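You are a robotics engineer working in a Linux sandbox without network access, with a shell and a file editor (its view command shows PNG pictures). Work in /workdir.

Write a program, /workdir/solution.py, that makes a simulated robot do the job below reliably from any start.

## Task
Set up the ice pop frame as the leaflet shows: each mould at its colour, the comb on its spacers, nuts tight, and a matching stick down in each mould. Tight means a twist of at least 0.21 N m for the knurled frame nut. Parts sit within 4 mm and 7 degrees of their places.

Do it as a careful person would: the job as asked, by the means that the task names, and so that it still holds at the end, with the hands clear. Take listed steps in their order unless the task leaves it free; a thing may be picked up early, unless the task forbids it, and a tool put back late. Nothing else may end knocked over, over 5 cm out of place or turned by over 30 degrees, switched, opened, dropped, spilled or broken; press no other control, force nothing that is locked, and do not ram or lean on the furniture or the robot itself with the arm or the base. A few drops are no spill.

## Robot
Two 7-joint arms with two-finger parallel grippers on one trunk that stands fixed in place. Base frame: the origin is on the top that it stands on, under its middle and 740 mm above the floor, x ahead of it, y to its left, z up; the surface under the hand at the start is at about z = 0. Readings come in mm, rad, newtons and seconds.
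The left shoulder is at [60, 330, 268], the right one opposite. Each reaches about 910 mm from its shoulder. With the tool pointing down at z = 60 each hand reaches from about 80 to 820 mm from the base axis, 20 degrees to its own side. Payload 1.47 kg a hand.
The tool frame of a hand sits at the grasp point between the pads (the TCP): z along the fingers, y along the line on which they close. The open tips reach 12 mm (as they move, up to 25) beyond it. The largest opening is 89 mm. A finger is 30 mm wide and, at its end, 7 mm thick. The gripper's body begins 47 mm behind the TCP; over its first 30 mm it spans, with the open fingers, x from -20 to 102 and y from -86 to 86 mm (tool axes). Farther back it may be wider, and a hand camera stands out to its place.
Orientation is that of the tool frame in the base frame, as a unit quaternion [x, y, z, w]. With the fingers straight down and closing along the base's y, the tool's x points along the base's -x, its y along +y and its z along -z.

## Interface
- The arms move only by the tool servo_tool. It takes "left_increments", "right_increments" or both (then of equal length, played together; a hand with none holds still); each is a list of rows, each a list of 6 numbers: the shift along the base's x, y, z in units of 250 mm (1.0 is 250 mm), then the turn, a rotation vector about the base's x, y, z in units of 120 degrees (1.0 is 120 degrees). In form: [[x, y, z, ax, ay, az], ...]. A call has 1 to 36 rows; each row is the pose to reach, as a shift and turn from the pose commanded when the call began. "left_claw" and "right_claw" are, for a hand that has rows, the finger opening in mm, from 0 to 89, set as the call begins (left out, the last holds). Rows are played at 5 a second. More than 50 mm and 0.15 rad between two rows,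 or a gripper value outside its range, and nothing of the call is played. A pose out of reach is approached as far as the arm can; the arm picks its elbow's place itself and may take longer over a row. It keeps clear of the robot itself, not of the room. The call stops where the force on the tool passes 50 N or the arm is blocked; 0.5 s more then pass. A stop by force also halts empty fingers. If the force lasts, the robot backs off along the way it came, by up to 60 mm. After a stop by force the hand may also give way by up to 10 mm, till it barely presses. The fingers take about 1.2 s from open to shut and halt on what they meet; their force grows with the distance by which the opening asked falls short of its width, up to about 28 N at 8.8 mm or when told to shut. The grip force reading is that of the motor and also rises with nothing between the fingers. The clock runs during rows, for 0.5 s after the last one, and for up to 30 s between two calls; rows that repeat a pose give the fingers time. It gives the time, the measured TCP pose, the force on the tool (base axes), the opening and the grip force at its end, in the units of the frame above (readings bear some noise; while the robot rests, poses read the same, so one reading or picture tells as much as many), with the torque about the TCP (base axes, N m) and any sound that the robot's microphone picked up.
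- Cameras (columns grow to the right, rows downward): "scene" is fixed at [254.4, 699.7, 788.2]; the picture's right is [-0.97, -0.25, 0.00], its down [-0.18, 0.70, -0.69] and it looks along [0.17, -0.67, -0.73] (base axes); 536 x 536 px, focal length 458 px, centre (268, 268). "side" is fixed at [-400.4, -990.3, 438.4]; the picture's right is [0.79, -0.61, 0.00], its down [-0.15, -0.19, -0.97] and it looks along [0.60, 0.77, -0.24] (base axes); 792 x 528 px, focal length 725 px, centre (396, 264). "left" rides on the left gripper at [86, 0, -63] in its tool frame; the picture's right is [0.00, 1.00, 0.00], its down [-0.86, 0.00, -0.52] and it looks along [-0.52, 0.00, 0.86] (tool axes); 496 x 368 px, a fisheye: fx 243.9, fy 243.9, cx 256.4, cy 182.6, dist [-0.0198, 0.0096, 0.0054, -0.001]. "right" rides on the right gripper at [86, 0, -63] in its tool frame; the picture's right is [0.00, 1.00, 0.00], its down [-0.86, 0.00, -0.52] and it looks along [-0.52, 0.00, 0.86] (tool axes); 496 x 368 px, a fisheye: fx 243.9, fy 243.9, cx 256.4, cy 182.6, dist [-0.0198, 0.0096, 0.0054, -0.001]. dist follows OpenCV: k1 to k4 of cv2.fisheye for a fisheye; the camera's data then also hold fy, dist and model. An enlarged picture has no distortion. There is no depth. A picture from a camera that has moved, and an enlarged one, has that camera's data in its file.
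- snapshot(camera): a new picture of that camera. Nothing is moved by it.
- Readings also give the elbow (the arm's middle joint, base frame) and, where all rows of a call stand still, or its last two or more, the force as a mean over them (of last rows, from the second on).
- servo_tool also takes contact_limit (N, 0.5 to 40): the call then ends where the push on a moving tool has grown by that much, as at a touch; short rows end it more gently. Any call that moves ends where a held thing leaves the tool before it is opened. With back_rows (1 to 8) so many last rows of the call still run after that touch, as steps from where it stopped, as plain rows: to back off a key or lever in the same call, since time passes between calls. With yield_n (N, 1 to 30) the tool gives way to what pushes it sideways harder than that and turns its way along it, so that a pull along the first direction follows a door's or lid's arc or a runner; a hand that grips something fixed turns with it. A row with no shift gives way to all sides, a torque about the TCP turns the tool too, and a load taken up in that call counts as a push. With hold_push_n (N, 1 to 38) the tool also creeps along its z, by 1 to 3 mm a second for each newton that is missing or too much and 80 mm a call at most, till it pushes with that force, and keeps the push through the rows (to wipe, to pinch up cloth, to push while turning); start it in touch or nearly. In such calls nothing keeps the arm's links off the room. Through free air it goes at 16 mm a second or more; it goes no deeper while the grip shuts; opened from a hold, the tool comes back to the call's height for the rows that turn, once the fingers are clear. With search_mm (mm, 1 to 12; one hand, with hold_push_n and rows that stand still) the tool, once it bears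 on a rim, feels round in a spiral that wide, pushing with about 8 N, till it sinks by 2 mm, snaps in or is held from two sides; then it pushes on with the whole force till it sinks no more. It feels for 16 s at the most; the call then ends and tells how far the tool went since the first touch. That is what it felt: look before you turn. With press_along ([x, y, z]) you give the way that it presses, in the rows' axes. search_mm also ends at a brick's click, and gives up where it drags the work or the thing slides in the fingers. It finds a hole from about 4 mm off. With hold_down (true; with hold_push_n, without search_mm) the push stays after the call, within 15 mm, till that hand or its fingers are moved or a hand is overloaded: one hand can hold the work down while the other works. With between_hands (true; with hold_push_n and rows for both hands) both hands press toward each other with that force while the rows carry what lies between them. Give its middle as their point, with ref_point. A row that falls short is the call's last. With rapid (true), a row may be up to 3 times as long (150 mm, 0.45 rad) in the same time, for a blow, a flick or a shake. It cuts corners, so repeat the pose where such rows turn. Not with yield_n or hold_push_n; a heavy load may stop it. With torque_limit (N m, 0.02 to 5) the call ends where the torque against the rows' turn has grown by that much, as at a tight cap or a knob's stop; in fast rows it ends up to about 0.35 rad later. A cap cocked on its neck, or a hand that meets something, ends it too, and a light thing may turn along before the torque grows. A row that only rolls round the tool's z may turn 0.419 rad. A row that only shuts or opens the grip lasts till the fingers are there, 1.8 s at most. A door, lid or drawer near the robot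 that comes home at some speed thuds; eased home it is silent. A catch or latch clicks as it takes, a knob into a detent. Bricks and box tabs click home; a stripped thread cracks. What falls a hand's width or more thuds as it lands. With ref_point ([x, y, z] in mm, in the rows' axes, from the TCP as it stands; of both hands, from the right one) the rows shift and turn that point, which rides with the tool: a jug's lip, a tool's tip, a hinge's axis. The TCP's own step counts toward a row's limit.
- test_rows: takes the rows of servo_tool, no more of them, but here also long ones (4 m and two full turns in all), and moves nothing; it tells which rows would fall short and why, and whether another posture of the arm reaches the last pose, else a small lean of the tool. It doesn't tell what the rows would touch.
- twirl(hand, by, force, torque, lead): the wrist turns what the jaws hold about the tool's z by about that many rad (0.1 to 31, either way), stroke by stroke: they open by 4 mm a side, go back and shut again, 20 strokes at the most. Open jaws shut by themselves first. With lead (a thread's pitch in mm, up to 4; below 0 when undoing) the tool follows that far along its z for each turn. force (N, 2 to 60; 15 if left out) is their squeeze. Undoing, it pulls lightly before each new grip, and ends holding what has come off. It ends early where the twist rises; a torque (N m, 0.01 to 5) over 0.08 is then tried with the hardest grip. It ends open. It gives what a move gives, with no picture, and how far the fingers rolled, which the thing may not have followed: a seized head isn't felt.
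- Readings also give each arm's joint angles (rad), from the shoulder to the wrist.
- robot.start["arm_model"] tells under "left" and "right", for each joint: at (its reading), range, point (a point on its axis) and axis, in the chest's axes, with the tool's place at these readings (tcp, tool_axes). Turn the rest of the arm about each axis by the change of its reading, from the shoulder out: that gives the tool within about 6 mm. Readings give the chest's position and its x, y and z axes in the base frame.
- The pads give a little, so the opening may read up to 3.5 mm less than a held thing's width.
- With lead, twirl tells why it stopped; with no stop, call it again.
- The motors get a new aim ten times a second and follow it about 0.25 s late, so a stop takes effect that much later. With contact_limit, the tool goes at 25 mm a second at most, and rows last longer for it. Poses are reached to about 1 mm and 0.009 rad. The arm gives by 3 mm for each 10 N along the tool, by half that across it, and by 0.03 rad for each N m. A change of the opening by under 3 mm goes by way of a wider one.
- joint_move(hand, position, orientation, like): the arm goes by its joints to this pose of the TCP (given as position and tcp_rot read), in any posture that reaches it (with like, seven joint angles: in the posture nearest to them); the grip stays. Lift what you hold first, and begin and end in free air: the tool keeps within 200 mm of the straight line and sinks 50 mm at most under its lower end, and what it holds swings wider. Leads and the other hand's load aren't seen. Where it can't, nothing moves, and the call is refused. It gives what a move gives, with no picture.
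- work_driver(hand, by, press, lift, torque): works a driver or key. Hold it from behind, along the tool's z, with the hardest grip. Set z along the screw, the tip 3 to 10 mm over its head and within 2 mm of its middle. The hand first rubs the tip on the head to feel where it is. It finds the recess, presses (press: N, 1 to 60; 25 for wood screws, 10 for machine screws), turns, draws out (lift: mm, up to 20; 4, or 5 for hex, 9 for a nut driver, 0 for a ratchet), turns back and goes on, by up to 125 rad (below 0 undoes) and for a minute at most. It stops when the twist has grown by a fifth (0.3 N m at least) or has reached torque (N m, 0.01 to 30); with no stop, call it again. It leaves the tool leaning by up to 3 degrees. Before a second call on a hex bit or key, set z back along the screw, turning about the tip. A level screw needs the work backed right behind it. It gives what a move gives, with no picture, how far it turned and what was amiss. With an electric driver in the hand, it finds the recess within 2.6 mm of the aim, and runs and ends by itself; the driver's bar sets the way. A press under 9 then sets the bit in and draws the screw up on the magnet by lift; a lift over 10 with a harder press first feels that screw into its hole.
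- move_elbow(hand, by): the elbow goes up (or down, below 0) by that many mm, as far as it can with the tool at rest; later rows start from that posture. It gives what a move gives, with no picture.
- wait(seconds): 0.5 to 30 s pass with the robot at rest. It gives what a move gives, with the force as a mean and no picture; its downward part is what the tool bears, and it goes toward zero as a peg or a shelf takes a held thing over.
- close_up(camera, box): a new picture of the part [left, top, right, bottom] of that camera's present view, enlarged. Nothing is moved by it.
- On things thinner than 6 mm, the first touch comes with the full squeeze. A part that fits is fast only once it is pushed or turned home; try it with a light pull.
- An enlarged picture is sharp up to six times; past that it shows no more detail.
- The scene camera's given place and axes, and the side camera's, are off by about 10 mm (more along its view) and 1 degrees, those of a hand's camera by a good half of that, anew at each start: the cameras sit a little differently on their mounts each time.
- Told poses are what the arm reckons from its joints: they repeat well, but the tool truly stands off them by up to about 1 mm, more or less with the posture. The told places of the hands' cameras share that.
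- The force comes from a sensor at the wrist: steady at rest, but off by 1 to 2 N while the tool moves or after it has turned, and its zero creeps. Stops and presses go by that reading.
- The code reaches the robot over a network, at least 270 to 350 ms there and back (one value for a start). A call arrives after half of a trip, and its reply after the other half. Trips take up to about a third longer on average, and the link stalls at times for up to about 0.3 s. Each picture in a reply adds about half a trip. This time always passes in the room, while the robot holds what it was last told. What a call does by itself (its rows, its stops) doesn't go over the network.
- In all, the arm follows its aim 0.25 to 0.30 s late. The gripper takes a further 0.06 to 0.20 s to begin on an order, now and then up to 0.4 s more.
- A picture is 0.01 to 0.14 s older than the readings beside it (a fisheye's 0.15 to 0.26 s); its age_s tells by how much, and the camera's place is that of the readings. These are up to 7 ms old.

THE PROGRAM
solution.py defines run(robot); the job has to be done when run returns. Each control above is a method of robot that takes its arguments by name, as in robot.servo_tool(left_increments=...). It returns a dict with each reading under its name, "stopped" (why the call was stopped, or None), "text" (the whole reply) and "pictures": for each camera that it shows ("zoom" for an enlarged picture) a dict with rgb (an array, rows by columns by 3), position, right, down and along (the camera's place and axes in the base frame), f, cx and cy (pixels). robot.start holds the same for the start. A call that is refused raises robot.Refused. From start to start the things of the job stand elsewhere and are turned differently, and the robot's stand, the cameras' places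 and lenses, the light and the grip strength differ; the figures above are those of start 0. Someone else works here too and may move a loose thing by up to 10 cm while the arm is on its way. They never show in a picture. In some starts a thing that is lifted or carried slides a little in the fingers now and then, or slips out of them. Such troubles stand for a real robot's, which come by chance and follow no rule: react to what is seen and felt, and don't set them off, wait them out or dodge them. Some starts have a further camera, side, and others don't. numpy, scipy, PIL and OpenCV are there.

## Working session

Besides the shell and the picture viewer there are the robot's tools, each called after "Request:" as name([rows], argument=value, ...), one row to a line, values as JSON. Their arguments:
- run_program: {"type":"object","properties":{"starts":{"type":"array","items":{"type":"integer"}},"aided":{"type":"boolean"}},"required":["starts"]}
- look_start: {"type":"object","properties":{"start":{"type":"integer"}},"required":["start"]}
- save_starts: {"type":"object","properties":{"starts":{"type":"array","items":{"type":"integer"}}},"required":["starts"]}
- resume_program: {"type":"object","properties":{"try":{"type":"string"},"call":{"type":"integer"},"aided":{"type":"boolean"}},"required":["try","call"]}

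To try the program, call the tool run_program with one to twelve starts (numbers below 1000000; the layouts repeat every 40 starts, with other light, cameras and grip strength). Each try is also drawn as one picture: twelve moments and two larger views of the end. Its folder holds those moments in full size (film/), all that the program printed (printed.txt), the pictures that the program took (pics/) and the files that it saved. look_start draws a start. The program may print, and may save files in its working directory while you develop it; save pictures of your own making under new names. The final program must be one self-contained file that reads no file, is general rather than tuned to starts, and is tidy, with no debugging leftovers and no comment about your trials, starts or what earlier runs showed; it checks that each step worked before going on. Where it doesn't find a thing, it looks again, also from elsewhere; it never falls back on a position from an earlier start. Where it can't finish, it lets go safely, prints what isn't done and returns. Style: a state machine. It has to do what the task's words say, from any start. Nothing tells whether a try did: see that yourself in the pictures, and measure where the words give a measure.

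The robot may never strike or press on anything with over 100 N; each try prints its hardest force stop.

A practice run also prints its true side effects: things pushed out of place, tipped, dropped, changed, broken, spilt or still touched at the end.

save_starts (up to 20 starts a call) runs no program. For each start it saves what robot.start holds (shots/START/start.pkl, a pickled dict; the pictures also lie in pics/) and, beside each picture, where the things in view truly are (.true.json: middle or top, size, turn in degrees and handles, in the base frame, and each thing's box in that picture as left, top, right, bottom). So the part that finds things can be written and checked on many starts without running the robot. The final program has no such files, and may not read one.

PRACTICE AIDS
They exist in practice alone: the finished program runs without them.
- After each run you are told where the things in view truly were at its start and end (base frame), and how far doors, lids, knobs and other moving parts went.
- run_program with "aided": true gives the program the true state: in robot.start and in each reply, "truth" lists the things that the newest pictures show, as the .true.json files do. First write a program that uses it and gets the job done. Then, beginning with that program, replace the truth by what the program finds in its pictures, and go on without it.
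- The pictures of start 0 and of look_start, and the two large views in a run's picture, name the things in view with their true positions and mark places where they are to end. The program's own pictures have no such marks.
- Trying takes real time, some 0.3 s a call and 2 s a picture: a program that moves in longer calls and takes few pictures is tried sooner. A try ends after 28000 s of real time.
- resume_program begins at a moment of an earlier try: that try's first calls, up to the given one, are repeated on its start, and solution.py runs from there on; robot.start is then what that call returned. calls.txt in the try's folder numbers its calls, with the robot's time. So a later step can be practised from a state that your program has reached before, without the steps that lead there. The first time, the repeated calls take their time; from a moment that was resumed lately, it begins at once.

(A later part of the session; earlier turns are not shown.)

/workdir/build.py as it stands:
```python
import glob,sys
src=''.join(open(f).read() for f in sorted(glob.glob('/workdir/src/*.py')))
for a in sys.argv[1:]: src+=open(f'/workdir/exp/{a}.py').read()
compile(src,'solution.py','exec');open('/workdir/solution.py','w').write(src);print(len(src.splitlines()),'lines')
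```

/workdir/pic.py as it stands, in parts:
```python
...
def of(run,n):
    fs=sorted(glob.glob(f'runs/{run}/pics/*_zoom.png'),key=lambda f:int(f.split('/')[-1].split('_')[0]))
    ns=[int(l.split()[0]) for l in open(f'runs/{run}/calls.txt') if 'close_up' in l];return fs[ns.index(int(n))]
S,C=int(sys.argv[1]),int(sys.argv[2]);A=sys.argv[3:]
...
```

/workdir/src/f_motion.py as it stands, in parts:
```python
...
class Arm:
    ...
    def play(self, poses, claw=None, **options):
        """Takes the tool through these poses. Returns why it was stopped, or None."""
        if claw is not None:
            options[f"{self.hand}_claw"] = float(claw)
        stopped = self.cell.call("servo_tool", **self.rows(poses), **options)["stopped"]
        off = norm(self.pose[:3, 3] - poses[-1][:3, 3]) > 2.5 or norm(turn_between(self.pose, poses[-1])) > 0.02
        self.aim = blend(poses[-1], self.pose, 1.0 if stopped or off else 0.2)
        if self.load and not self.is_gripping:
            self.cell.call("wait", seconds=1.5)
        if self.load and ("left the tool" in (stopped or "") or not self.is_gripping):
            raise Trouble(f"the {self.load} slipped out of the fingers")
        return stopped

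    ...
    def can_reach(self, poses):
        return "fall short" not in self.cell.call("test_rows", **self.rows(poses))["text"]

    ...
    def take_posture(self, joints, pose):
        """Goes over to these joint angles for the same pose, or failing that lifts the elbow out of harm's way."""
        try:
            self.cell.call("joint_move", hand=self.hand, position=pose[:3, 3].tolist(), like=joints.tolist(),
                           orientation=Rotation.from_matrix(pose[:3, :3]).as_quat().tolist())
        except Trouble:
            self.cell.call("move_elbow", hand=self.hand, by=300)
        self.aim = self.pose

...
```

View /workdir/v/a.png

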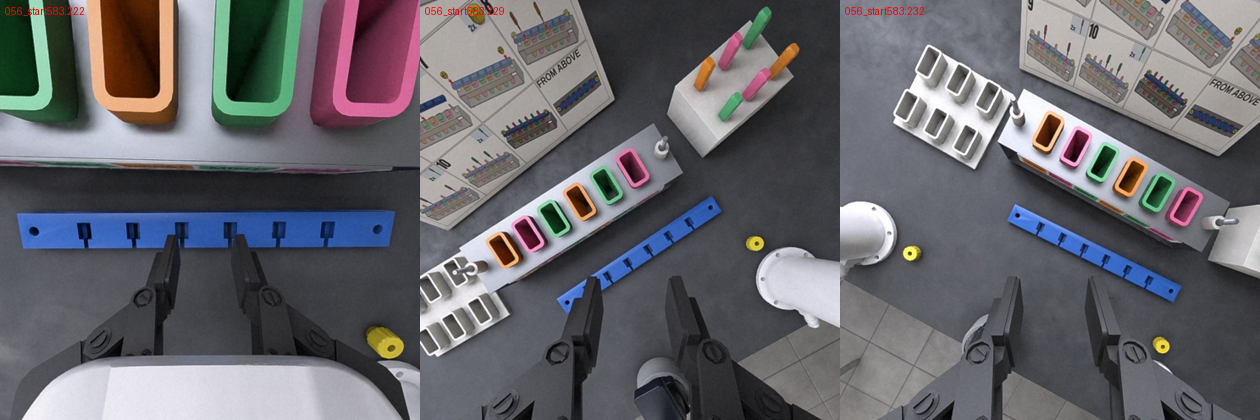

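Request:
run_program(starts=[586,587,588,589,590,592,594,595,596,597,598,599])

```text
start 586: the program ran to its end; ended at 1043 s after 444 calls; force stops 0; side effects: none; picture: runs/057_start586/film.png
truly, at the start (base frame, mm): ice pop frame middle [335.0, -33.0, 65.0], turned -90.0 degrees; orange pop mould middle [427.0, 312.0, 50.0], turned 89.0 degrees; pink pop mould middle [317.0, 225.0, 50.0], turned -90.0 degrees; green pop mould middle [317.0, 345.0, 50.0], turned -90.0 degrees; orange pop mould middle [317.0, 285.0, 50.0], turned -90.0 degrees; green pop mould middle [517.0, 218.0, 42.0], turned 95.0 degrees; pink pop mould middle [353.0, 477.0, 42.0], turned 156.0 degrees; orange pop stick middle [402.0, -392.0, 62.0], turned -85.0 degrees; pink pop stick middle [458.0, -339.0, 62.0], turned -85.0 degrees; green pop stick middle [462.0, -387.0, 62.0], turned -85.0 degrees; orange pop stick middle [454.0, -292.0, 62.0], turned -85.0 degrees; green pop stick middle [394.0, -297.0, 62.0], turned -85.0 degrees; pink pop stick middle [398.0, -344.0, 62.0], turned -85.0 degrees; stick comb middle [205.0, -10.0, 6.0], turned -86.0 degrees; spacer middle [184.0, 222.0, 11.0], turned -154.0 degrees; spacer middle [336.0, -325.0, 11.0], turned 73.0 degrees
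truly, at the end (base frame, mm): ice pop frame middle [335.0, -33.0, 65.0], turned -90.0 degrees; orange pop mould middle [335.0, 86.0, 52.0], turned 90.0 degrees; pink pop mould middle [337.0, -154.0, 52.0], turned -90.0 degrees; green pop mould middle [337.0, -10.0, 52.0], turned -90.0 degrees; orange pop mould middle [336.0, -58.0, 52.0], turned -90.0 degrees; green pop mould middle [337.0, -105.0, 52.0], turned 90.0 degrees; pink pop mould middle [336.0, 39.0, 52.0], turned 91.0 degrees; orange pop stick middle [337.0, -57.0, 96.0], turned -89.0 degrees; pink pop stick middle [336.0, 38.0, 96.0], turned -89.0 degrees; green pop stick middle [337.0, -106.0, 96.0], turned -89.0 degrees; orange pop stick middle [336.0, 86.0, 96.0], turned -89.0 degrees; green pop stick middle [335.0, -9.0, 96.0], turned -90.0 degrees; pink pop stick middle [337.0, -153.0, 96.0], turned -89.0 degrees; stick comb middle [336.0, -33.0, 108.0], turned -89.0 degrees; spacer middle [335.0, 137.0, 91.0], turned 172.0 degrees; spacer middle [337.0, -203.0, 91.0], turned 48.0 degrees
The frame is set up.

start 587: the program ran to its end; ended at 1123 s after 482 calls; force stops 0; side effects: none; picture: runs/057_start587/film.png
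truly, at the start (base frame, mm): ice pop frame middle [304.0, -38.0, 65.0], turned -96.0 degrees; orange pop mould middle [353.0, 285.0, 50.0], turned -90.0 degrees; pink pop mould middle [267.0, 225.0, 50.0], turned -90.0 degrees; green pop mould middle [226.0, 439.0, 42.0], turned 92.0 degrees; orange pop mould middle [183.0, 273.0, 13.0], turned 12.0 degrees; green pop mould middle [353.0, 225.0, 50.0], turned -90.0 degrees; pink pop mould middle [432.0, 276.0, 42.0], turned -151.0 degrees; orange pop stick middle [324.0, -434.0, 62.0], turned -65.0 degrees; pink pop stick middle [359.0, -366.0, 62.0], turned -65.0 degrees; green pop stick middle [379.0, -409.0, 62.0], turned -65.0 degrees; orange pop stick middle [339.0, -322.0, 62.0], turned -65.0 degrees; green pop stick middle [284.0, -347.0, 62.0], turned -65.0 degrees; pink pop stick middle [304.0, -391.0, 62.0], turned -65.0 degrees; stick comb middle [164.0, -23.0, 6.0], turned -98.0 degrees; spacer middle [28.0, 128.0, 11.0], turned 100.0 degrees; spacer middle [67.0, -230.0, 11.0], turned -161.0 degrees
truly, at the end (base frame, mm): ice pop frame middle [304.0, -38.0, 65.0], turned -96.0 degrees; orange pop mould middle [317.0, 81.0, 52.0], turned -96.0 degrees; pink pop mould middle [292.0, -157.0, 52.0], turned -96.0 degrees; green pop mould middle [307.0, -14.0, 52.0], turned 84.0 degrees; orange pop mould middle [302.0, -61.0, 52.0], turned 84.0 degrees; green pop mould middle [297.0, -109.0, 52.0], turned -96.0 degrees; pink pop mould middle [313.0, 34.0, 52.0], turned -96.0 degrees; orange pop stick middle [301.0, -63.0, 96.0], turned -96.0 degrees; pink pop stick middle [311.0, 33.0, 96.0], turned -96.0 degrees; green pop stick middle [296.0, -110.0, 96.0], turned -96.0 degrees; orange pop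 stick middle [317.0, 81.0, 96.0], turned -96.0 degrees; green pop stick middle [306.0, -15.0, 96.0], turned -96.0 degrees; pink pop stick middle [291.0, -158.0, 96.0], turned -96.0 degrees; stick comb middle [304.0, -38.0, 108.0], turned -96.0 degrees; spacer middle [322.0, 131.0, 91.0], turned 49.0 degrees; spacer middle [287.0, -207.0, 91.0], turned -152.0 degrees
The frame is set up.

start 588: the program ran to its end; ended at 1047 s after 453 calls; force stops 0; side effects: none; picture: runs/057_start588/film.png
truly, at the start (base frame, mm): ice pop frame middle [355.0, -49.0, 65.0], turned -88.0 degrees; orange pop mould middle [391.0, 287.0, 50.0], turned -91.0 degrees; pink pop mould middle [304.0, 228.0, 50.0], turned -91.0 degrees; green pop mould middle [371.0, 445.0, 42.0], turned -152.0 degrees; orange pop mould middle [305.0, 288.0, 50.0], turned -91.0 degrees; green pop mould middle [390.0, 227.0, 50.0], turned -91.0 degrees; pink pop mould middle [548.0, 322.0, 42.0], turned -5.0 degrees; orange pop stick middle [363.0, -407.0, 62.0], turned -89.0 degrees; pink pop stick middle [422.0, -358.0, 62.0], turned -89.0 degrees; green pop stick middle [423.0, -406.0, 62.0], turned -89.0 degrees; orange pop stick middle [422.0, -310.0, 62.0], turned -89.0 degrees; green pop stick middle [362.0, -311.0, 62.0], turned -89.0 degrees; pink pop stick middle [362.0, -359.0, 62.0], turned -89.0 degrees; stick comb middle [181.0, -21.0, 6.0], turned -76.0 degrees; spacer middle [238.0, 243.0, 11.0], turned -84.0 degrees; spacer middle [275.0, -362.0, 11.0], turned 155.0 degrees
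truly, at the end (base frame, mm): ice pop frame middle [355.0, -49.0, 65.0], turned -88.0 degrees; orange pop mould middle [357.0, -74.0, 52.0], turned -88.0 degrees; pink pop mould middle [360.0, -169.0, 52.0], turned -88.0 degrees; green pop mould middle [355.0, -25.0, 52.0], turned -88.0 degrees; orange pop mould middle [352.0, 70.0, 52.0], turned -88.0 degrees; green pop mould middle [358.0, -121.0, 52.0], turned -88.0 degrees; pink pop mould middle [353.0, 22.0, 52.0], turned -88.0 degrees; orange pop stick middle [356.0, -72.0, 96.0], turned -88.0 degrees; pink pop stick middle [359.0, -168.0, 96.0], turned -88.0 degrees; green pop stick middle [358.0, -120.0, 96.0], turned -88.0 degrees; orange pop stick middle [351.0, 72.0, 96.0], turned -88.0 degrees; green pop stick middle [355.0, -24.0, 96.0], turned -88.0 degrees; pink pop stick middle [353.0, 23.0, 96.0], turned -88.0 degrees; stick comb middle [355.0, -48.0, 108.0], turned -88.0 degrees; spacer middle [350.0, 121.0, 91.0], turned -117.0 degrees; spacer middle [362.0, -218.0, 91.0], turned 126.0 degrees
The frame is set up.

start 589: the program ran to its end; ended at 942 s after 408 calls; force stops 0; side effects: none; picture: runs/057_start589/film.png
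truly, at the start (base frame, mm): ice pop frame middle [398.0, 178.0, 65.0], turned -87.0 degrees; orange pop mould middle [543.0, 430.0, 42.0], turned -46.0 degrees; pink pop mould middle [304.0, 416.0, 50.0], turned -91.0 degrees; green pop mould middle [313.0, 605.0, 42.0], turned 98.0 degrees; orange pop mould middle [304.0, 476.0, 50.0], turned -91.0 degrees; green pop mould middle [390.0, 415.0, 50.0], turned -91.0 degrees; pink pop mould middle [458.0, 638.0, 42.0], turned 31.0 degrees; orange pop stick middle [384.0, -207.0, 62.0], turned -100.0 degrees; pink pop stick middle [451.0, -170.0, 62.0], turned -100.0 degrees; green pop stick middle [443.0, -218.0, 62.0], turned -100.0 degrees; orange pop stick middle [459.0, -123.0, 62.0], turned -100.0 degrees; green pop stick middle [400.0, -113.0, 62.0], turned -100.0 degrees; pink pop stick middle [392.0, -160.0, 62.0], turned -100.0 degrees; stick comb middle [292.0, 68.0, 6.0], turned -92.0 degrees; spacer middle [218.0, 488.0, 11.0], turned -68.0 degrees; spacer middle [204.0, 5.0, 11.0], turned -165.0 degrees
truly, at the end (base frame, mm): ice pop frame middle [398.0, 178.0, 65.0], turned -87.0 degrees; orange pop mould middle [400.0, 153.0, 52.0], turned -87.0 degrees; pink pop mould middle [405.0, 57.0, 52.0], turned -87.0 degrees; green pop mould middle [398.0, 202.0, 52.0], turned 93.0 degrees; orange pop mould middle [393.0, 297.0, 52.0], turned -87.0 degrees; green pop mould middle [402.0, 106.0, 52.0], turned -87.0 degrees; pink pop mould middle [396.0, 250.0, 52.0], turned 93.0 degrees; orange pop stick middle [400.0, 153.0, 96.0], turned -87.0 degrees; pink pop stick middle [404.0, 57.0, 96.0], turned -87.0 degrees; green pop stick middle [402.0, 105.0, 96.0], turned -87.0 degrees; orange pop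 stick middle [393.0, 298.0, 96.0], turned -87.0 degrees; green pop stick middle [398.0, 201.0, 96.0], turned -87.0 degrees; pink pop stick middle [395.0, 249.0, 96.0], turned -87.0 degrees; stick comb middle [399.0, 177.0, 108.0], turned -87.0 degrees; spacer middle [390.0, 348.0, 91.0], turned -74.0 degrees; spacer middle [408.0, 8.0, 91.0], turned -130.0 degrees
The frame is set up.

start 590: the program ran to its end; ended at 967 s after 420 calls; force stops 0; side effects: none; picture: runs/057_start590/film.png
truly, at the start (base frame, mm): ice pop frame middle [376.0, 34.0, 65.0], turned -98.0 degrees; orange pop mould middle [403.0, 335.0, 50.0], turned -90.0 degrees; pink pop mould middle [317.0, 275.0, 50.0], turned -90.0 degrees; green pop mould middle [405.0, 510.0, 42.0], turned -68.0 degrees; orange pop mould middle [317.0, 335.0, 50.0], turned -90.0 degrees; green pop mould middle [508.0, 302.0, 42.0], turned -176.0 degrees; pink pop mould middle [553.0, 384.0, 42.0], turned -141.0 degrees; orange pop stick middle [368.0, -342.0, 62.0], turned -116.0 degrees; pink pop stick middle [443.0, -326.0, 62.0], turned -116.0 degrees; green pop stick middle [421.0, -369.0, 62.0], turned -116.0 degrees; orange pop stick middle [464.0, -283.0, 62.0], turned -116.0 degrees; green pop stick middle [410.0, -256.0, 62.0], turned -116.0 degrees; pink pop stick middle [389.0, -299.0, 62.0], turned -116.0 degrees; stick comb middle [248.0, 7.0, 6.0], turned -84.0 degrees; spacer middle [249.0, 299.0, 11.0], turned 163.0 degrees; spacer middle [135.0, -224.0, 11.0], turned -104.0 degrees
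truly, at the end (base frame, mm): ice pop frame middle [375.0, 34.0, 65.0], turned -98.0 degrees; orange pop mould middle [393.0, 152.0, 52.0], turned -98.0 degrees; pink pop mould middle [359.0, -86.0, 52.0], turned -98.0 degrees; green pop mould middle [379.0, 57.0, 52.0], turned -98.0 degrees; orange pop mould middle [372.0, 9.0, 52.0], turned -98.0 degrees; green pop mould middle [366.0, -38.0, 52.0], turned -98.0 degrees; pink pop mould middle [386.0, 104.0, 52.0], turned -98.0 degrees; orange pop stick middle [374.0, 9.0, 96.0], turned -98.0 degrees; pink pop stick middle [360.0, -85.0, 96.0], turned -98.0 degrees; green pop stick middle [367.0, -38.0, 96.0], turned -98.0 degrees; orange pop stick middle [394.0, 152.0, 96.0], turned -98.0 degrees; green pop stick middle [380.0, 57.0, 96.0], turned -98.0 degrees; pink pop stick middle [387.0, 104.0, 96.0], turned -98.0 degrees; stick comb middle [377.0, 33.0, 108.0], turned -98.0 degrees; spacer middle [400.0, 202.0, 91.0], turned -170.0 degrees; spacer middle [353.0, -135.0, 91.0], turned -68.0 degrees
Trouble in 'carry': the right hand would fall short
The frame is set up.

start 592: the program ran to its end; ended at 1023 s after 456 calls; force stops 0; side effects: none; picture: runs/057_start592/film.png
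truly, at the start (base frame, mm): ice pop frame middle [372.0, -41.0, 65.0], turned -88.0 degrees; orange pop mould middle [403.0, 285.0, 50.0], turned -90.0 degrees; pink pop mould middle [317.0, 172.0, 44.0], turned 104.0 degrees; green pop mould middle [391.0, 462.0, 42.0], turned 155.0 degrees; orange pop mould middle [317.0, 285.0, 50.0], turned -90.0 degrees; green pop mould middle [509.0, 177.0, 42.0], turned 97.0 degrees; pink pop mould middle [518.0, 350.0, 42.0], turned -156.0 degrees; orange pop stick middle [293.0, -385.0, 62.0], turned -103.0 degrees; pink pop stick middle [362.0, -352.0, 62.0], turned -103.0 degrees; green pop stick middle [351.0, -399.0, 62.0], turned -103.0 degrees; orange pop stick middle [373.0, -306.0, 62.0], turned -103.0 degrees; green pop stick middle [315.0, -292.0, 62.0], turned -103.0 degrees; pink pop stick middle [304.0, -339.0, 62.0], turned -103.0 degrees; stick comb middle [193.0, -14.0, 6.0], turned -90.0 degrees; spacer middle [284.0, 100.0, 11.0], turned -78.0 degrees; spacer middle [267.0, -190.0, 11.0], turned -161.0 degrees
truly, at the end (base frame, mm): ice pop frame middle [372.0, -41.0, 65.0], turned -88.0 degrees; orange pop mould middle [373.0, -66.0, 52.0], turned -88.0 degrees; pink pop mould middle [376.0, -162.0, 52.0], turned 91.0 degrees; green pop mould middle [372.0, -18.0, 52.0], turned 92.0 degrees; orange pop mould middle [370.0, 78.0, 52.0], turned -88.0 degrees; green pop mould middle [375.0, -114.0, 52.0], turned 92.0 degrees; pink pop mould middle [371.0, 30.0, 52.0], turned -89.0 degrees; orange pop stick middle [373.0, -65.0, 96.0], turned -89.0 degrees; pink pop stick middle [376.0, -162.0, 96.0], turned -89.0 degrees; green pop stick middle [374.0, -113.0, 96.0], turned -88.0 degrees; orange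 pop stick middle [370.0, 79.0, 96.0], turned -88.0 degrees; green pop stick middle [373.0, -17.0, 96.0], turned -89.0 degrees; pink pop stick middle [371.0, 31.0, 96.0], turned -88.0 degrees; stick comb middle [373.0, -41.0, 108.0], turned -88.0 degrees; spacer middle [369.0, 129.0, 91.0], turned -59.0 degrees; spacer middle [378.0, -211.0, 91.0], turned -149.0 degrees
Trouble in 'grip': the white spacer isn't between the fingers
The frame is set up.

start 594: the program ran to its end; ended at 1041 s after 430 calls; force stops 0; side effects: none; picture: runs/057_start594/film.png
truly, at the start (base frame, mm): ice pop frame middle [374.0, -29.0, 65.0], turned -104.0 degrees; orange pop mould middle [616.0, 261.0, 42.0], turned -170.0 degrees; pink pop mould middle [338.0, 220.0, 50.0], turned -90.0 degrees; green pop mould middle [316.0, 416.0, 42.0], turned 95.0 degrees; orange pop mould middle [338.0, 280.0, 50.0], turned -90.0 degrees; green pop mould middle [424.0, 221.0, 50.0], turned -90.0 degrees; pink pop mould middle [529.0, 448.0, 42.0], turned -87.0 degrees; orange pop stick middle [421.0, -397.0, 62.0], turned -95.0 degrees; pink pop stick middle [485.0, -354.0, 62.0], turned -95.0 degrees; green pop stick middle [481.0, -402.0, 62.0], turned -95.0 degrees; orange pop stick middle [489.0, -307.0, 62.0], turned -95.0 degrees; green pop stick middle [429.0, -301.0, 62.0], turned -95.0 degrees; pink pop stick middle [425.0, -349.0, 62.0], turned -95.0 degrees; stick comb middle [208.0, 10.0, 6.0], turned 76.0 degrees; spacer middle [246.0, 254.0, 11.0], turned 170.0 degrees; spacer middle [250.0, -212.0, 11.0], turned -24.0 degrees
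truly, at the end (base frame, mm): ice pop frame middle [374.0, -29.0, 65.0], turned -104.0 degrees; orange pop mould middle [403.0, 87.0, 52.0], turned -104.0 degrees; pink pop mould middle [347.0, -145.0, 52.0], turned -104.0 degrees; green pop mould middle [381.0, -6.0, 52.0], turned 76.0 degrees; orange pop mould middle [369.0, -53.0, 52.0], turned -104.0 degrees; green pop mould middle [358.0, -100.0, 52.0], turned -104.0 degrees; pink pop mould middle [392.0, 40.0, 52.0], turned -104.0 degrees; orange pop stick middle [369.0, -52.0, 96.0], turned -104.0 degrees; pink pop stick middle [392.0, 41.0, 96.0], turned -104.0 degrees; green pop stick middle [357.0, -99.0, 96.0], turned -104.0 degrees; orange pop stick middle [403.0, 87.0, 96.0], turned -104.0 degrees; green pop stick middle [381.0, -6.0, 96.0], turned -104.0 degrees; pink pop stick middle [347.0, -145.0, 96.0], turned -104.0 degrees; stick comb middle [375.0, -29.0, 108.0], turned -104.0 degrees; spacer middle [415.0, 137.0, 91.0], turned 145.0 degrees; spacer middle [335.0, -194.0, 91.0], turned -16.0 degrees
The frame is set up.

start 595: the program ran to its end; ended at 997 s after 420 calls; force stops 0; side effects: none; picture: runs/057_start595/film.png
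truly, at the start (base frame, mm): ice pop frame middle [343.0, -42.0, 65.0], turned -87.0 degrees; orange pop mould middle [396.0, 270.0, 50.0], turned -96.0 degrees; pink pop mould middle [279.0, 193.0, 50.0], turned 70.0 degrees; green pop mould middle [230.0, 373.0, 42.0], turned 77.0 degrees; orange pop mould middle [310.0, 278.0, 50.0], turned -96.0 degrees; green pop mould middle [390.0, 210.0, 50.0], turned -96.0 degrees; pink pop mould middle [535.0, 402.0, 42.0], turned -1.0 degrees; orange pop stick middle [241.0, -398.0, 62.0], turned -111.0 degrees; pink pop stick middle [314.0, -374.0, 62.0], turned -111.0 degrees; green pop stick middle [297.0, -419.0, 62.0], turned -111.0 degrees; orange pop stick middle [331.0, -329.0, 62.0], turned -111.0 degrees; green pop stick middle [275.0, -308.0, 62.0], turned -111.0 degrees; pink pop stick middle [258.0, -353.0, 62.0], turned -111.0 degrees; stick comb middle [224.0, -55.0, 6.0], turned -97.0 degrees; spacer middle [204.0, 161.0, 11.0], turned 148.0 degrees; spacer middle [154.0, -144.0, 11.0], turned -26.0 degrees
truly, at the end (base frame, mm): ice pop frame middle [342.0, -41.0, 65.0], turned -86.0 degrees; orange pop mould middle [345.0, -66.0, 52.0], turned -87.0 degrees; pink pop mould middle [351.0, -161.0, 52.0], turned 93.0 degrees; green pop mould middle [342.0, -18.0, 52.0], turned 94.0 degrees; orange pop mould middle [336.0, 78.0, 52.0], turned -86.0 degrees; green pop mould middle [348.0, -114.0, 52.0], turned -86.0 degrees; pink pop mould middle [338.0, 30.0, 52.0], turned -86.0 degrees; orange pop stick middle [345.0, -66.0, 96.0], turned -86.0 degrees; pink pop stick middle [352.0, -161.0, 96.0], turned -86.0 degrees; green pop stick middle [348.0, -113.0, 96.0], turned -87.0 degrees; orange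 pop stick middle [336.0, 78.0, 96.0], turned -86.0 degrees; green pop stick middle [342.0, -17.0, 96.0], turned -86.0 degrees; pink pop stick middle [339.0, 31.0, 96.0], turned -87.0 degrees; stick comb middle [343.0, -42.0, 108.0], turned -86.0 degrees; spacer middle [333.0, 129.0, 91.0], turned 132.0 degrees; spacer middle [354.0, -211.0, 91.0], turned 14.0 degrees
The frame is set up.

start 596: the program ran to its end; ended at 1004 s after 440 calls; force stops 0; side effects: none; picture: runs/057_start596/film.png
truly, at the start (base frame, mm): ice pop frame middle [407.0, 138.0, 65.0], turned -141.0 degrees; orange pop mould middle [628.0, 341.0, 50.0], turned -135.0 degrees; pink pop mould middle [525.0, 359.0, 50.0], turned -135.0 degrees; green pop mould middle [563.0, 531.0, 42.0], turned 31.0 degrees; orange pop mould middle [567.0, 402.0, 50.0], turned -135.0 degrees; green pop mould middle [586.0, 298.0, 50.0], turned -135.0 degrees; pink pop mould middle [767.0, 424.0, 42.0], turned -91.0 degrees; orange pop stick middle [138.0, -127.0, 62.0], turned -105.0 degrees; pink pop stick middle [209.0, -96.0, 62.0], turned -105.0 degrees; green pop stick middle [196.0, -142.0, 62.0], turned -105.0 degrees; orange pop stick middle [221.0, -50.0, 62.0], turned -105.0 degrees; green pop stick middle [163.0, -34.0, 62.0], turned -105.0 degrees; pink pop stick middle [151.0, -80.0, 62.0], turned -105.0 degrees; stick comb middle [306.0, 211.0, 6.0], turned -139.0 degrees; spacer middle [355.0, 402.0, 11.0], turned -170.0 degrees; spacer middle [79.0, 53.0, 11.0], turned 65.0 degrees
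truly, at the end (base frame, mm): ice pop frame middle [406.0, 138.0, 65.0], turned -141.0 degrees; orange pop mould middle [501.0, 212.0, 52.0], turned -142.0 degrees; pink pop mould middle [313.0, 63.0, 52.0], turned -141.0 degrees; green pop mould middle [426.0, 151.0, 52.0], turned 39.0 degrees; orange pop mould middle [388.0, 122.0, 52.0], turned -141.0 degrees; green pop mould middle [351.0, 91.0, 52.0], turned -141.0 degrees; pink pop mould middle [464.0, 181.0, 52.0], turned -141.0 degrees; orange pop stick middle [389.0, 123.0, 96.0], turned -141.0 degrees; pink pop stick middle [463.0, 183.0, 96.0], turned -141.0 degrees; green pop stick middle [352.0, 93.0, 96.0], turned -141.0 degrees; orange pop stick middle [501.0, 213.0, 96.0], turned -141.0 degrees; green pop stick middle [427.0, 153.0, 96.0], turned -141.0 degrees; pink pop stick middle [314.0, 63.0, 96.0], turned -141.0 degrees; stick comb middle [408.0, 138.0, 108.0], turned -141.0 degrees; spacer middle [540.0, 244.0, 91.0], turned -123.0 degrees; spacer middle [275.0, 31.0, 91.0], turned 29.0 degrees
Trouble in 'approach': the white spacer isn't where it was
The frame is set up.

start 597: the program ran to its end; ended at 1142 s after 497 calls; force stops 0; side effects: none; picture: runs/057_start597/film.png
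truly, at the start (base frame, mm): ice pop frame middle [314.0, -63.0, 65.0], turned -89.0 degrees; orange pop mould middle [397.0, 253.0, 50.0], turned -88.0 degrees; pink pop mould middle [313.0, 191.0, 50.0], turned -88.0 degrees; green pop mould middle [191.0, 342.0, 13.0], turned 174.0 degrees; orange pop mould middle [311.0, 251.0, 50.0], turned -88.0 degrees; green pop mould middle [399.0, 193.0, 50.0], turned -88.0 degrees; pink pop mould middle [497.0, 367.0, 13.0], turned 21.0 degrees; orange pop stick middle [315.0, -480.0, 62.0], turned -63.0 degrees; pink pop stick middle [347.0, -410.0, 62.0], turned -63.0 degrees; green pop stick middle [369.0, -453.0, 62.0], turned -63.0 degrees; orange pop stick middle [326.0, -367.0, 62.0], turned -63.0 degrees; green pop stick middle [272.0, -394.0, 62.0], turned -63.0 degrees; pink pop stick middle [294.0, -437.0, 62.0], turned -63.0 degrees; stick comb middle [217.0, -74.0, 6.0], turned -87.0 degrees; spacer middle [133.0, 11.0, 11.0], turned -70.0 degrees; spacer middle [154.0, -271.0, 11.0], turned -129.0 degrees
truly, at the end (base frame, mm): ice pop frame middle [312.0, -63.0, 65.0], turned -89.0 degrees; orange pop mould middle [310.0, 57.0, 52.0], turned -89.0 degrees; pink pop mould middle [316.0, -182.0, 52.0], turned -89.0 degrees; green pop mould middle [313.0, -38.0, 52.0], turned -89.0 degrees; orange pop mould middle [314.0, -87.0, 52.0], turned -89.0 degrees; green pop mould middle [315.0, -135.0, 52.0], turned -89.0 degrees; pink pop mould middle [312.0, 9.0, 52.0], turned 92.0 degrees; orange pop stick middle [313.0, -87.0, 96.0], turned -89.0 degrees; pink pop stick middle [312.0, 8.0, 96.0], turned -89.0 degrees; green pop stick middle [315.0, -135.0, 96.0], turned -89.0 degrees; orange pop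 stick middle [311.0, 56.0, 96.0], turned -89.0 degrees; green pop stick middle [313.0, -40.0, 96.0], turned -89.0 degrees; pink pop stick middle [316.0, -184.0, 96.0], turned -89.0 degrees; stick comb middle [313.0, -63.0, 108.0], turned -89.0 degrees; spacer middle [310.0, 107.0, 91.0], turned -100.0 degrees; spacer middle [317.0, -232.0, 91.0], turned -131.0 degrees
Trouble in 'approach': the white spacer isn't where it was
The frame is set up.

start 598: the program ran to its end; ended at 976 s after 416 calls; force stops 0; side effects: none; picture: runs/057_start598/film.png
truly, at the start (base frame, mm): ice pop frame middle [360.0, -14.0, 65.0], turned -86.0 degrees; orange pop mould middle [544.0, 339.0, 42.0], turned -69.0 degrees; pink pop mould middle [317.0, 225.0, 50.0], turned -90.0 degrees; green pop mould middle [272.0, 485.0, 42.0], turned -152.0 degrees; orange pop mould middle [269.0, 297.0, 42.0], turned -1.0 degrees; green pop mould middle [403.0, 225.0, 50.0], turned -90.0 degrees; pink pop mould middle [544.0, 414.0, 42.0], turned -132.0 degrees; orange pop stick middle [341.0, -396.0, 62.0], turned -62.0 degrees; pink pop stick middle [371.0, -325.0, 62.0], turned -62.0 degrees; green pop stick middle [394.0, -368.0, 62.0], turned -62.0 degrees; orange pop stick middle [349.0, -283.0, 62.0], turned -62.0 degrees; green pop stick middle [296.0, -311.0, 62.0], turned -62.0 degrees; pink pop stick middle [318.0, -353.0, 62.0], turned -62.0 degrees; stick comb middle [215.0, -23.0, 6.0], turned -74.0 degrees; spacer middle [117.0, 150.0, 11.0], turned -54.0 degrees; spacer middle [40.0, -131.0, 11.0], turned -95.0 degrees
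truly, at the end (base frame, mm): ice pop frame middle [360.0, -14.0, 65.0], turned -86.0 degrees; orange pop mould middle [353.0, 105.0, 52.0], turned -86.0 degrees; pink pop mould middle [370.0, -134.0, 52.0], turned -86.0 degrees; green pop mould middle [360.0, 10.0, 52.0], turned 94.0 degrees; orange pop mould middle [363.0, -38.0, 52.0], turned -86.0 degrees; green pop mould middle [366.0, -86.0, 52.0], turned -86.0 degrees; pink pop mould middle [356.0, 58.0, 52.0], turned -86.0 degrees; orange pop stick middle [363.0, -38.0, 96.0], turned -86.0 degrees; pink pop stick middle [356.0, 58.0, 96.0], turned -85.0 degrees; green pop stick middle [367.0, -85.0, 96.0], turned -86.0 degrees; orange pop stick middle [352.0, 106.0, 96.0], turned -86.0 degrees; green pop stick middle [359.0, 10.0, 96.0], turned -86.0 degrees; pink pop stick middle [371.0, -133.0, 96.0], turned -86.0 degrees; stick comb middle [361.0, -14.0, 108.0], turned -86.0 degrees; spacer middle [349.0, 156.0, 91.0], turned -101.0 degrees; spacer middle [374.0, -183.0, 91.0], turned -135.0 degrees
The frame is set up.

start 599: the program ran to its end; ended at 1377 s after 559 calls; force stops 0; side effects: none; picture: runs/057_start599/film.png
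truly, at the start (base frame, mm): ice pop frame middle [399.0, -231.0, 65.0], turned -102.0 degrees; orange pop mould middle [391.0, 96.0, 50.0], turned -75.0 degrees; pink pop mould middle [323.0, 16.0, 50.0], turned -75.0 degrees; green pop mould middle [292.0, 132.0, 50.0], turned -75.0 degrees; orange pop mould middle [308.0, 74.0, 50.0], turned -75.0 degrees; green pop mould middle [406.0, 38.0, 50.0], turned -75.0 degrees; pink pop mould middle [375.0, 154.0, 50.0], turned -75.0 degrees; orange pop stick middle [272.0, -588.0, 62.0], turned -94.0 degrees; pink pop stick middle [335.0, -544.0, 62.0], turned -94.0 degrees; green pop stick middle [332.0, -592.0, 62.0], turned -94.0 degrees; orange pop stick middle [338.0, -496.0, 62.0], turned -94.0 degrees; green pop stick middle [278.0, -492.0, 62.0], turned -94.0 degrees; pink pop stick middle [275.0, -540.0, 62.0], turned -94.0 degrees; stick comb middle [239.0, -250.0, 6.0], turned -87.0 degrees; spacer middle [108.0, -103.0, 11.0], turned 126.0 degrees; spacer middle [118.0, -412.0, 11.0], turned 115.0 degrees
truly, at the end (base frame, mm): ice pop frame middle [399.0, -231.0, 65.0], turned -102.0 degrees; orange pop mould middle [425.0, -115.0, 52.0], turned -102.0 degrees; pink pop mould middle [377.0, -349.0, 52.0], turned -102.0 degrees; green pop mould middle [406.0, -208.0, 52.0], turned -102.0 degrees; orange pop mould middle [396.0, -255.0, 52.0], turned -102.0 degrees; green pop mould middle [386.0, -303.0, 52.0], turned -102.0 degrees; pink pop mould middle [415.0, -162.0, 52.0], turned -102.0 degrees; orange pop stick middle [272.0, -588.0, 62.0], turned -94.0 degrees; pink pop stick middle [335.0, -544.0, 62.0], turned -94.0 degrees; green pop stick middle [332.0, -592.0, 62.0], turned -94.0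 degrees; orange pop stick middle [338.0, -496.0, 62.0], turned -94.0 degrees; green pop stick middle [278.0, -492.0, 62.0], turned -94.0 degrees; pink pop stick middle [275.0, -540.0, 62.0], turned -94.0 degrees; stick comb middle [239.0, -250.0, 6.0], turned -87.0 degrees; spacer middle [435.0, -65.0, 91.0], turned 84.0 degrees; spacer middle [118.0, -412.0, 11.0], turned 115.0 degrees
Not done: white spacer at +170 mm, blue comb at +0 mm, yellow nut at -170 mm, yellow nut at +170 mm, orange stick at -120 mm, orange stick at +24 mm, pink stick at -72 mm, pink stick at +120 mm, green stick at -24 mm, green stick at +72 mm
```

```bash
cd /workdir && awk '$1>=185{print $4}' runs/057_start599/calls.txt | sed 's/servo_tool/s/; s/test_rows/t/; s/close_up/C/; s/joint_move/J/; s/move_elbow/E/' | tr -d '\n'; echo; python3 build.py logtail trace
```

```text
tsstCsstsstCCsssCstCsstsstCCsssCstCsstsstCCsssCtstCsstsstCCsssCtstCsstsstCCsssCstCsstsstCCsssCtstCsstsstCCsssCtstCsstsstCCsssCtstCsstsstCCsssCtstCsstsstCCsssCstCsstsstCCsssCstCsstsstCCsssCtstCsstsstCCsssCtstCsstsstCCsssCtstCsstsstCCsssCtstCsstsstCCsssCstCsstsstCCsssCstCsstsstCCsssCstCsstsstCCsssCtstCsstsstCCsssCtstCsstsstCCsssCstCsstsstCCsssCstCsstsstCCsssCstCsstsstCCsssCs
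2559 lines
```

Request:
run_program(starts=[599])

```text
start 599: the program ran to its end; ended at 1109 s after 467 calls; force stops 0; side effects: none; picture: runs/058_start599/film.png
truly, at the start (base frame, mm): ice pop frame middle [399.0, -231.0, 65.0], turned -102.0 degrees; orange pop mould middle [391.0, 96.0, 50.0], turned -75.0 degrees; pink pop mould middle [323.0, 16.0, 50.0], turned -75.0 degrees; green pop mould middle [292.0, 132.0, 50.0], turned -75.0 degrees; orange pop mould middle [308.0, 74.0, 50.0], turned -75.0 degrees; green pop mould middle [406.0, 38.0, 50.0], turned -75.0 degrees; pink pop mould middle [375.0, 154.0, 50.0], turned -75.0 degrees; orange pop stick middle [272.0, -588.0, 62.0], turned -94.0 degrees; pink pop stick middle [335.0, -544.0, 62.0], turned -94.0 degrees; green pop stick middle [332.0, -592.0, 62.0], turned -94.0 degrees; orange pop stick middle [338.0, -496.0, 62.0], turned -94.0 degrees; green pop stick middle [278.0, -492.0, 62.0], turned -94.0 degrees; pink pop stick middle [275.0, -540.0, 62.0], turned -94.0 degrees; stick comb middle [239.0, -250.0, 6.0], turned -87.0 degrees; spacer middle [108.0, -103.0, 11.0], turned 126.0 degrees; spacer middle [118.0, -412.0, 11.0], turned 115.0 degrees
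truly, at the end (base frame, mm): ice pop frame middle [399.0, -231.0, 65.0], turned -102.0 degrees; orange pop mould middle [424.0, -114.0, 52.0], turned -102.0 degrees; pink pop mould middle [376.0, -349.0, 52.0], turned -102.0 degrees; green pop mould middle [405.0, -208.0, 52.0], turned -102.0 degrees; orange pop mould middle [395.0, -255.0, 52.0], turned -102.0 degrees; green pop mould middle [386.0, -302.0, 52.0], turned -102.0 degrees; pink pop mould middle [415.0, -161.0, 52.0], turned -102.0 degrees; orange pop stick middle [396.0, -255.0, 96.0], turned -102.0 degrees; pink pop stick middle [414.0, -161.0, 96.0], turned -101.0 degrees; green pop stick middle [385.0, -302.0, 96.0], turned -102.0 degrees; orange pop stick middle [424.0, -114.0, 96.0], turned -101.0 degrees; green pop stick middle [405.0, -208.0, 96.0], turned -102.0 degrees; pink pop stick middle [376.0, -349.0, 96.0], turned -102.0 degrees; stick comb middle [400.0, -231.0, 108.0], turned -101.0 degrees; spacer middle [434.0, -65.0, 91.0], turned 100.0 degrees; spacer middle [366.0, -398.0, 91.0], turned 88.0 degrees
The frame is set up.
t 1108.1 calls 467
```

```bash
cd /workdir && ls && grep "==" runs/058_start599/notes.txt | head -60 && wc -l runs/057_start599/calls.txt && cat runs/057_start599/printed.txt
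```

```text
bak
bev.py
build.py
cache.py
d10.py
d11.py
d12.py
d13.py
d14.py
d15.py
d16.py
d17.py
d18.py
d19.py
d2.py
d20.py
d21.py
d22.py
d23.py
d24.py
d25.py
d26.py
d27.py
d28.py
d29.py
d3.py
d30.py
d31.py
d32.py
d33.py
d34.py
d35.py
d36.py
d37.py
d38.py
d39.py
d4.py
d40.py
d41.py
d42.py
d43.py
d44.py
d45.py
d46.py
d47.py
d48.py
d49.py
d5.py
d50.py
d51.py
d52.py
d53.py
d54.py
d55.py
d56.py
d57.py
d58.py
d59.py
d6.py
d60.py
d61.py
d7.py
d70.py
d71.py
d72.py
d73.py
d74.py
d75.py
d76.py
d77.py
d8.py
d80.py
d81.py
d9.py
dev.py
dims.py
e1.py
e2.py
e3.py
e4.py
e5.py
e6.py
ed.py
endm.py
exp
fake.py
lay.py
lg.py
mkres.py
mont.py
o1.txt
o2.txt
ov.py
ovm.py
pic.py
pics
runs
shots
solution.py
src
start0
top.py
tr.sh
tw.py
v
 50   104 == orange mould (390.2 95.8 8.0|0.0 0.0 105.3) left w56/70 p0 r0 cost 1.1 -> orange mould at -120 mm cpu 0.2
 70   138 == orange mould (307.1 73.8 8.0|0.0 -0.0 104.9) left w56/70 p0 r0 cost 1.1 -> orange mould at +24 mm cpu 0.1
 87   165 == pink mould (374.9 154.1 8.0|0.0 0.0 105.1) left w56/70 p0 r0 cost 1.5 -> pink mould at -72 mm cpu 0.1
104   193 == pink mould (322.6 15.9 8.0|0.0 -0.0 104.9) right w56/70 p0 r0 cost 2.3 -> pink mould at +120 mm cpu 0.1
124   229 == green mould (405.7 37.6 8.0|-0.0 0.0 105.0) right w56/70 p0 r0 cost 1.5 -> green mould at +72 mm cpu 0.1
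141   255 == green mould (291.6 131.9 8.0|0.0 -0.0 105.7) right w56/70 p0 r0 cost 1.6 -> green mould at -24 mm cpu 0.1
158   283 == white spacer (108.0 -102.9 0.0|-0.0 0.0 78.6) right w20/34 p0 r0 cost 1.6 -> white spacer at -170 mm cpu 4.4
177   314 == yellow nut (133.5 -565.9 0.0|0.0 -0.0 -112.5) right w28/42 p0 r0 cost 2.0 -> (143.0 -578.5 0.0|0.0 0.0 -120.0) cpu 25.7
197   368 == white spacer (117.1 -411.4 0.0|0.0 -0.0 -107.6) right w20/34 p-40 r0 cost 33.3 -> white spacer at +170 mm cpu 3.6
202   377 == orange stick (270.1 -587.8 4.0|0.0 -0.0 86.1) right w12/26 p0 r0 cost 24.9 -> orange stick at +0 mm cpu 24.2
235   466 == white spacer (94.7 -431.4 0.0|0.0 -0.0 -101.9) right w20/34 p-30 r0 cost 13.0 -> white spacer at +170 mm cpu 0.9
253   491 == blue comb (238.5 -250.1 0.0|-0.0 -0.0 -86.7) left w36/50 p0 r0 cost 2.7 -> blue comb at +0 mm cpu 0.1
276   533 == yellow nut (142.8 -578.9 0.0|-0.0 0.0 -120.0) right w28/42 p0 r0 cost 2.0 -> yellow nut at +170 mm cpu 0.7
296   562 == yellow nut (365.2 -398.6 121.5|-0.0 -0.0 -86.6) right w28/42 p0 r0 cost 2.2 -> yellow nut at +170 mm cpu 0.2
307   644 == yellow nut (364.6 -398.5 117.4|-0.0 -0.0 -86.8) right w28/42 p0 r0 cost 0.9 -> yellow nut at +170 mm cpu 0.3
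318   734 == yellow nut (105.2 40.2 -0.0|-0.0 -0.0 -139.0) left w28/42 p0 r0 cost 3.8 -> yellow nut at -170 mm cpu 0.5
336   759 == yellow nut (434.2 -64.0 120.8|-0.0 -0.0 -101.7) left w28/42 p0 r0 cost 0.1 -> yellow nut at -170 mm cpu 0.5
344   834 == yellow nut (433.8 -64.4 117.2|-0.0 -0.0 -101.7) right w28/42 p0 r0 cost 1.4 -> yellow nut at -170 mm cpu 0.4
355   923 == orange stick (336.7 -495.6 4.0|0.0 -0.0 86.1) right w16/30 p0 r0 cost 2.0 -> orange stick at -120 mm cpu 0.0
373   953 == orange stick (270.1 -588.4 4.0|-0.0 -0.0 86.1) right w16/30 p0 r0 cost 2.2 -> orange stick at +24 mm cpu 0.0
390   984 == pink stick (273.2 -540.0 4.0|0.0 0.0 86.1) right w16/30 p0 r0 cost 1.5 -> pink stick at +120 mm cpu 0.0
407  1013 == pink stick (333.5 -544.1 4.0|0.0 0.0 86.1) right w16/30 p0 r0 cost 1.5 -> pink stick at -72 mm cpu 0.0
424  1040 == green stick (276.3 -492.0 4.0|0.0 0.0 86.1) right w16/30 p0 r0 cost 1.8 -> green stick at -24 mm cpu 0.0
441  1068 == green stick (330.1 -592.3 4.0|0.0 -0.0 86.1) right w16/30 p0 r0 cost 1.7 -> green stick at +72 mm cpu 0.0
559 runs/057_start599/calls.txt
Not done: white spacer at +170 mm, blue comb at +0 mm, yellow nut at -170 mm, yellow nut at +170 mm, orange stick at -120 mm, orange stick at +24 mm, pink stick at -72 mm, pink stick at +120 mm, green stick at -24 mm, green stick at +72 mm
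```

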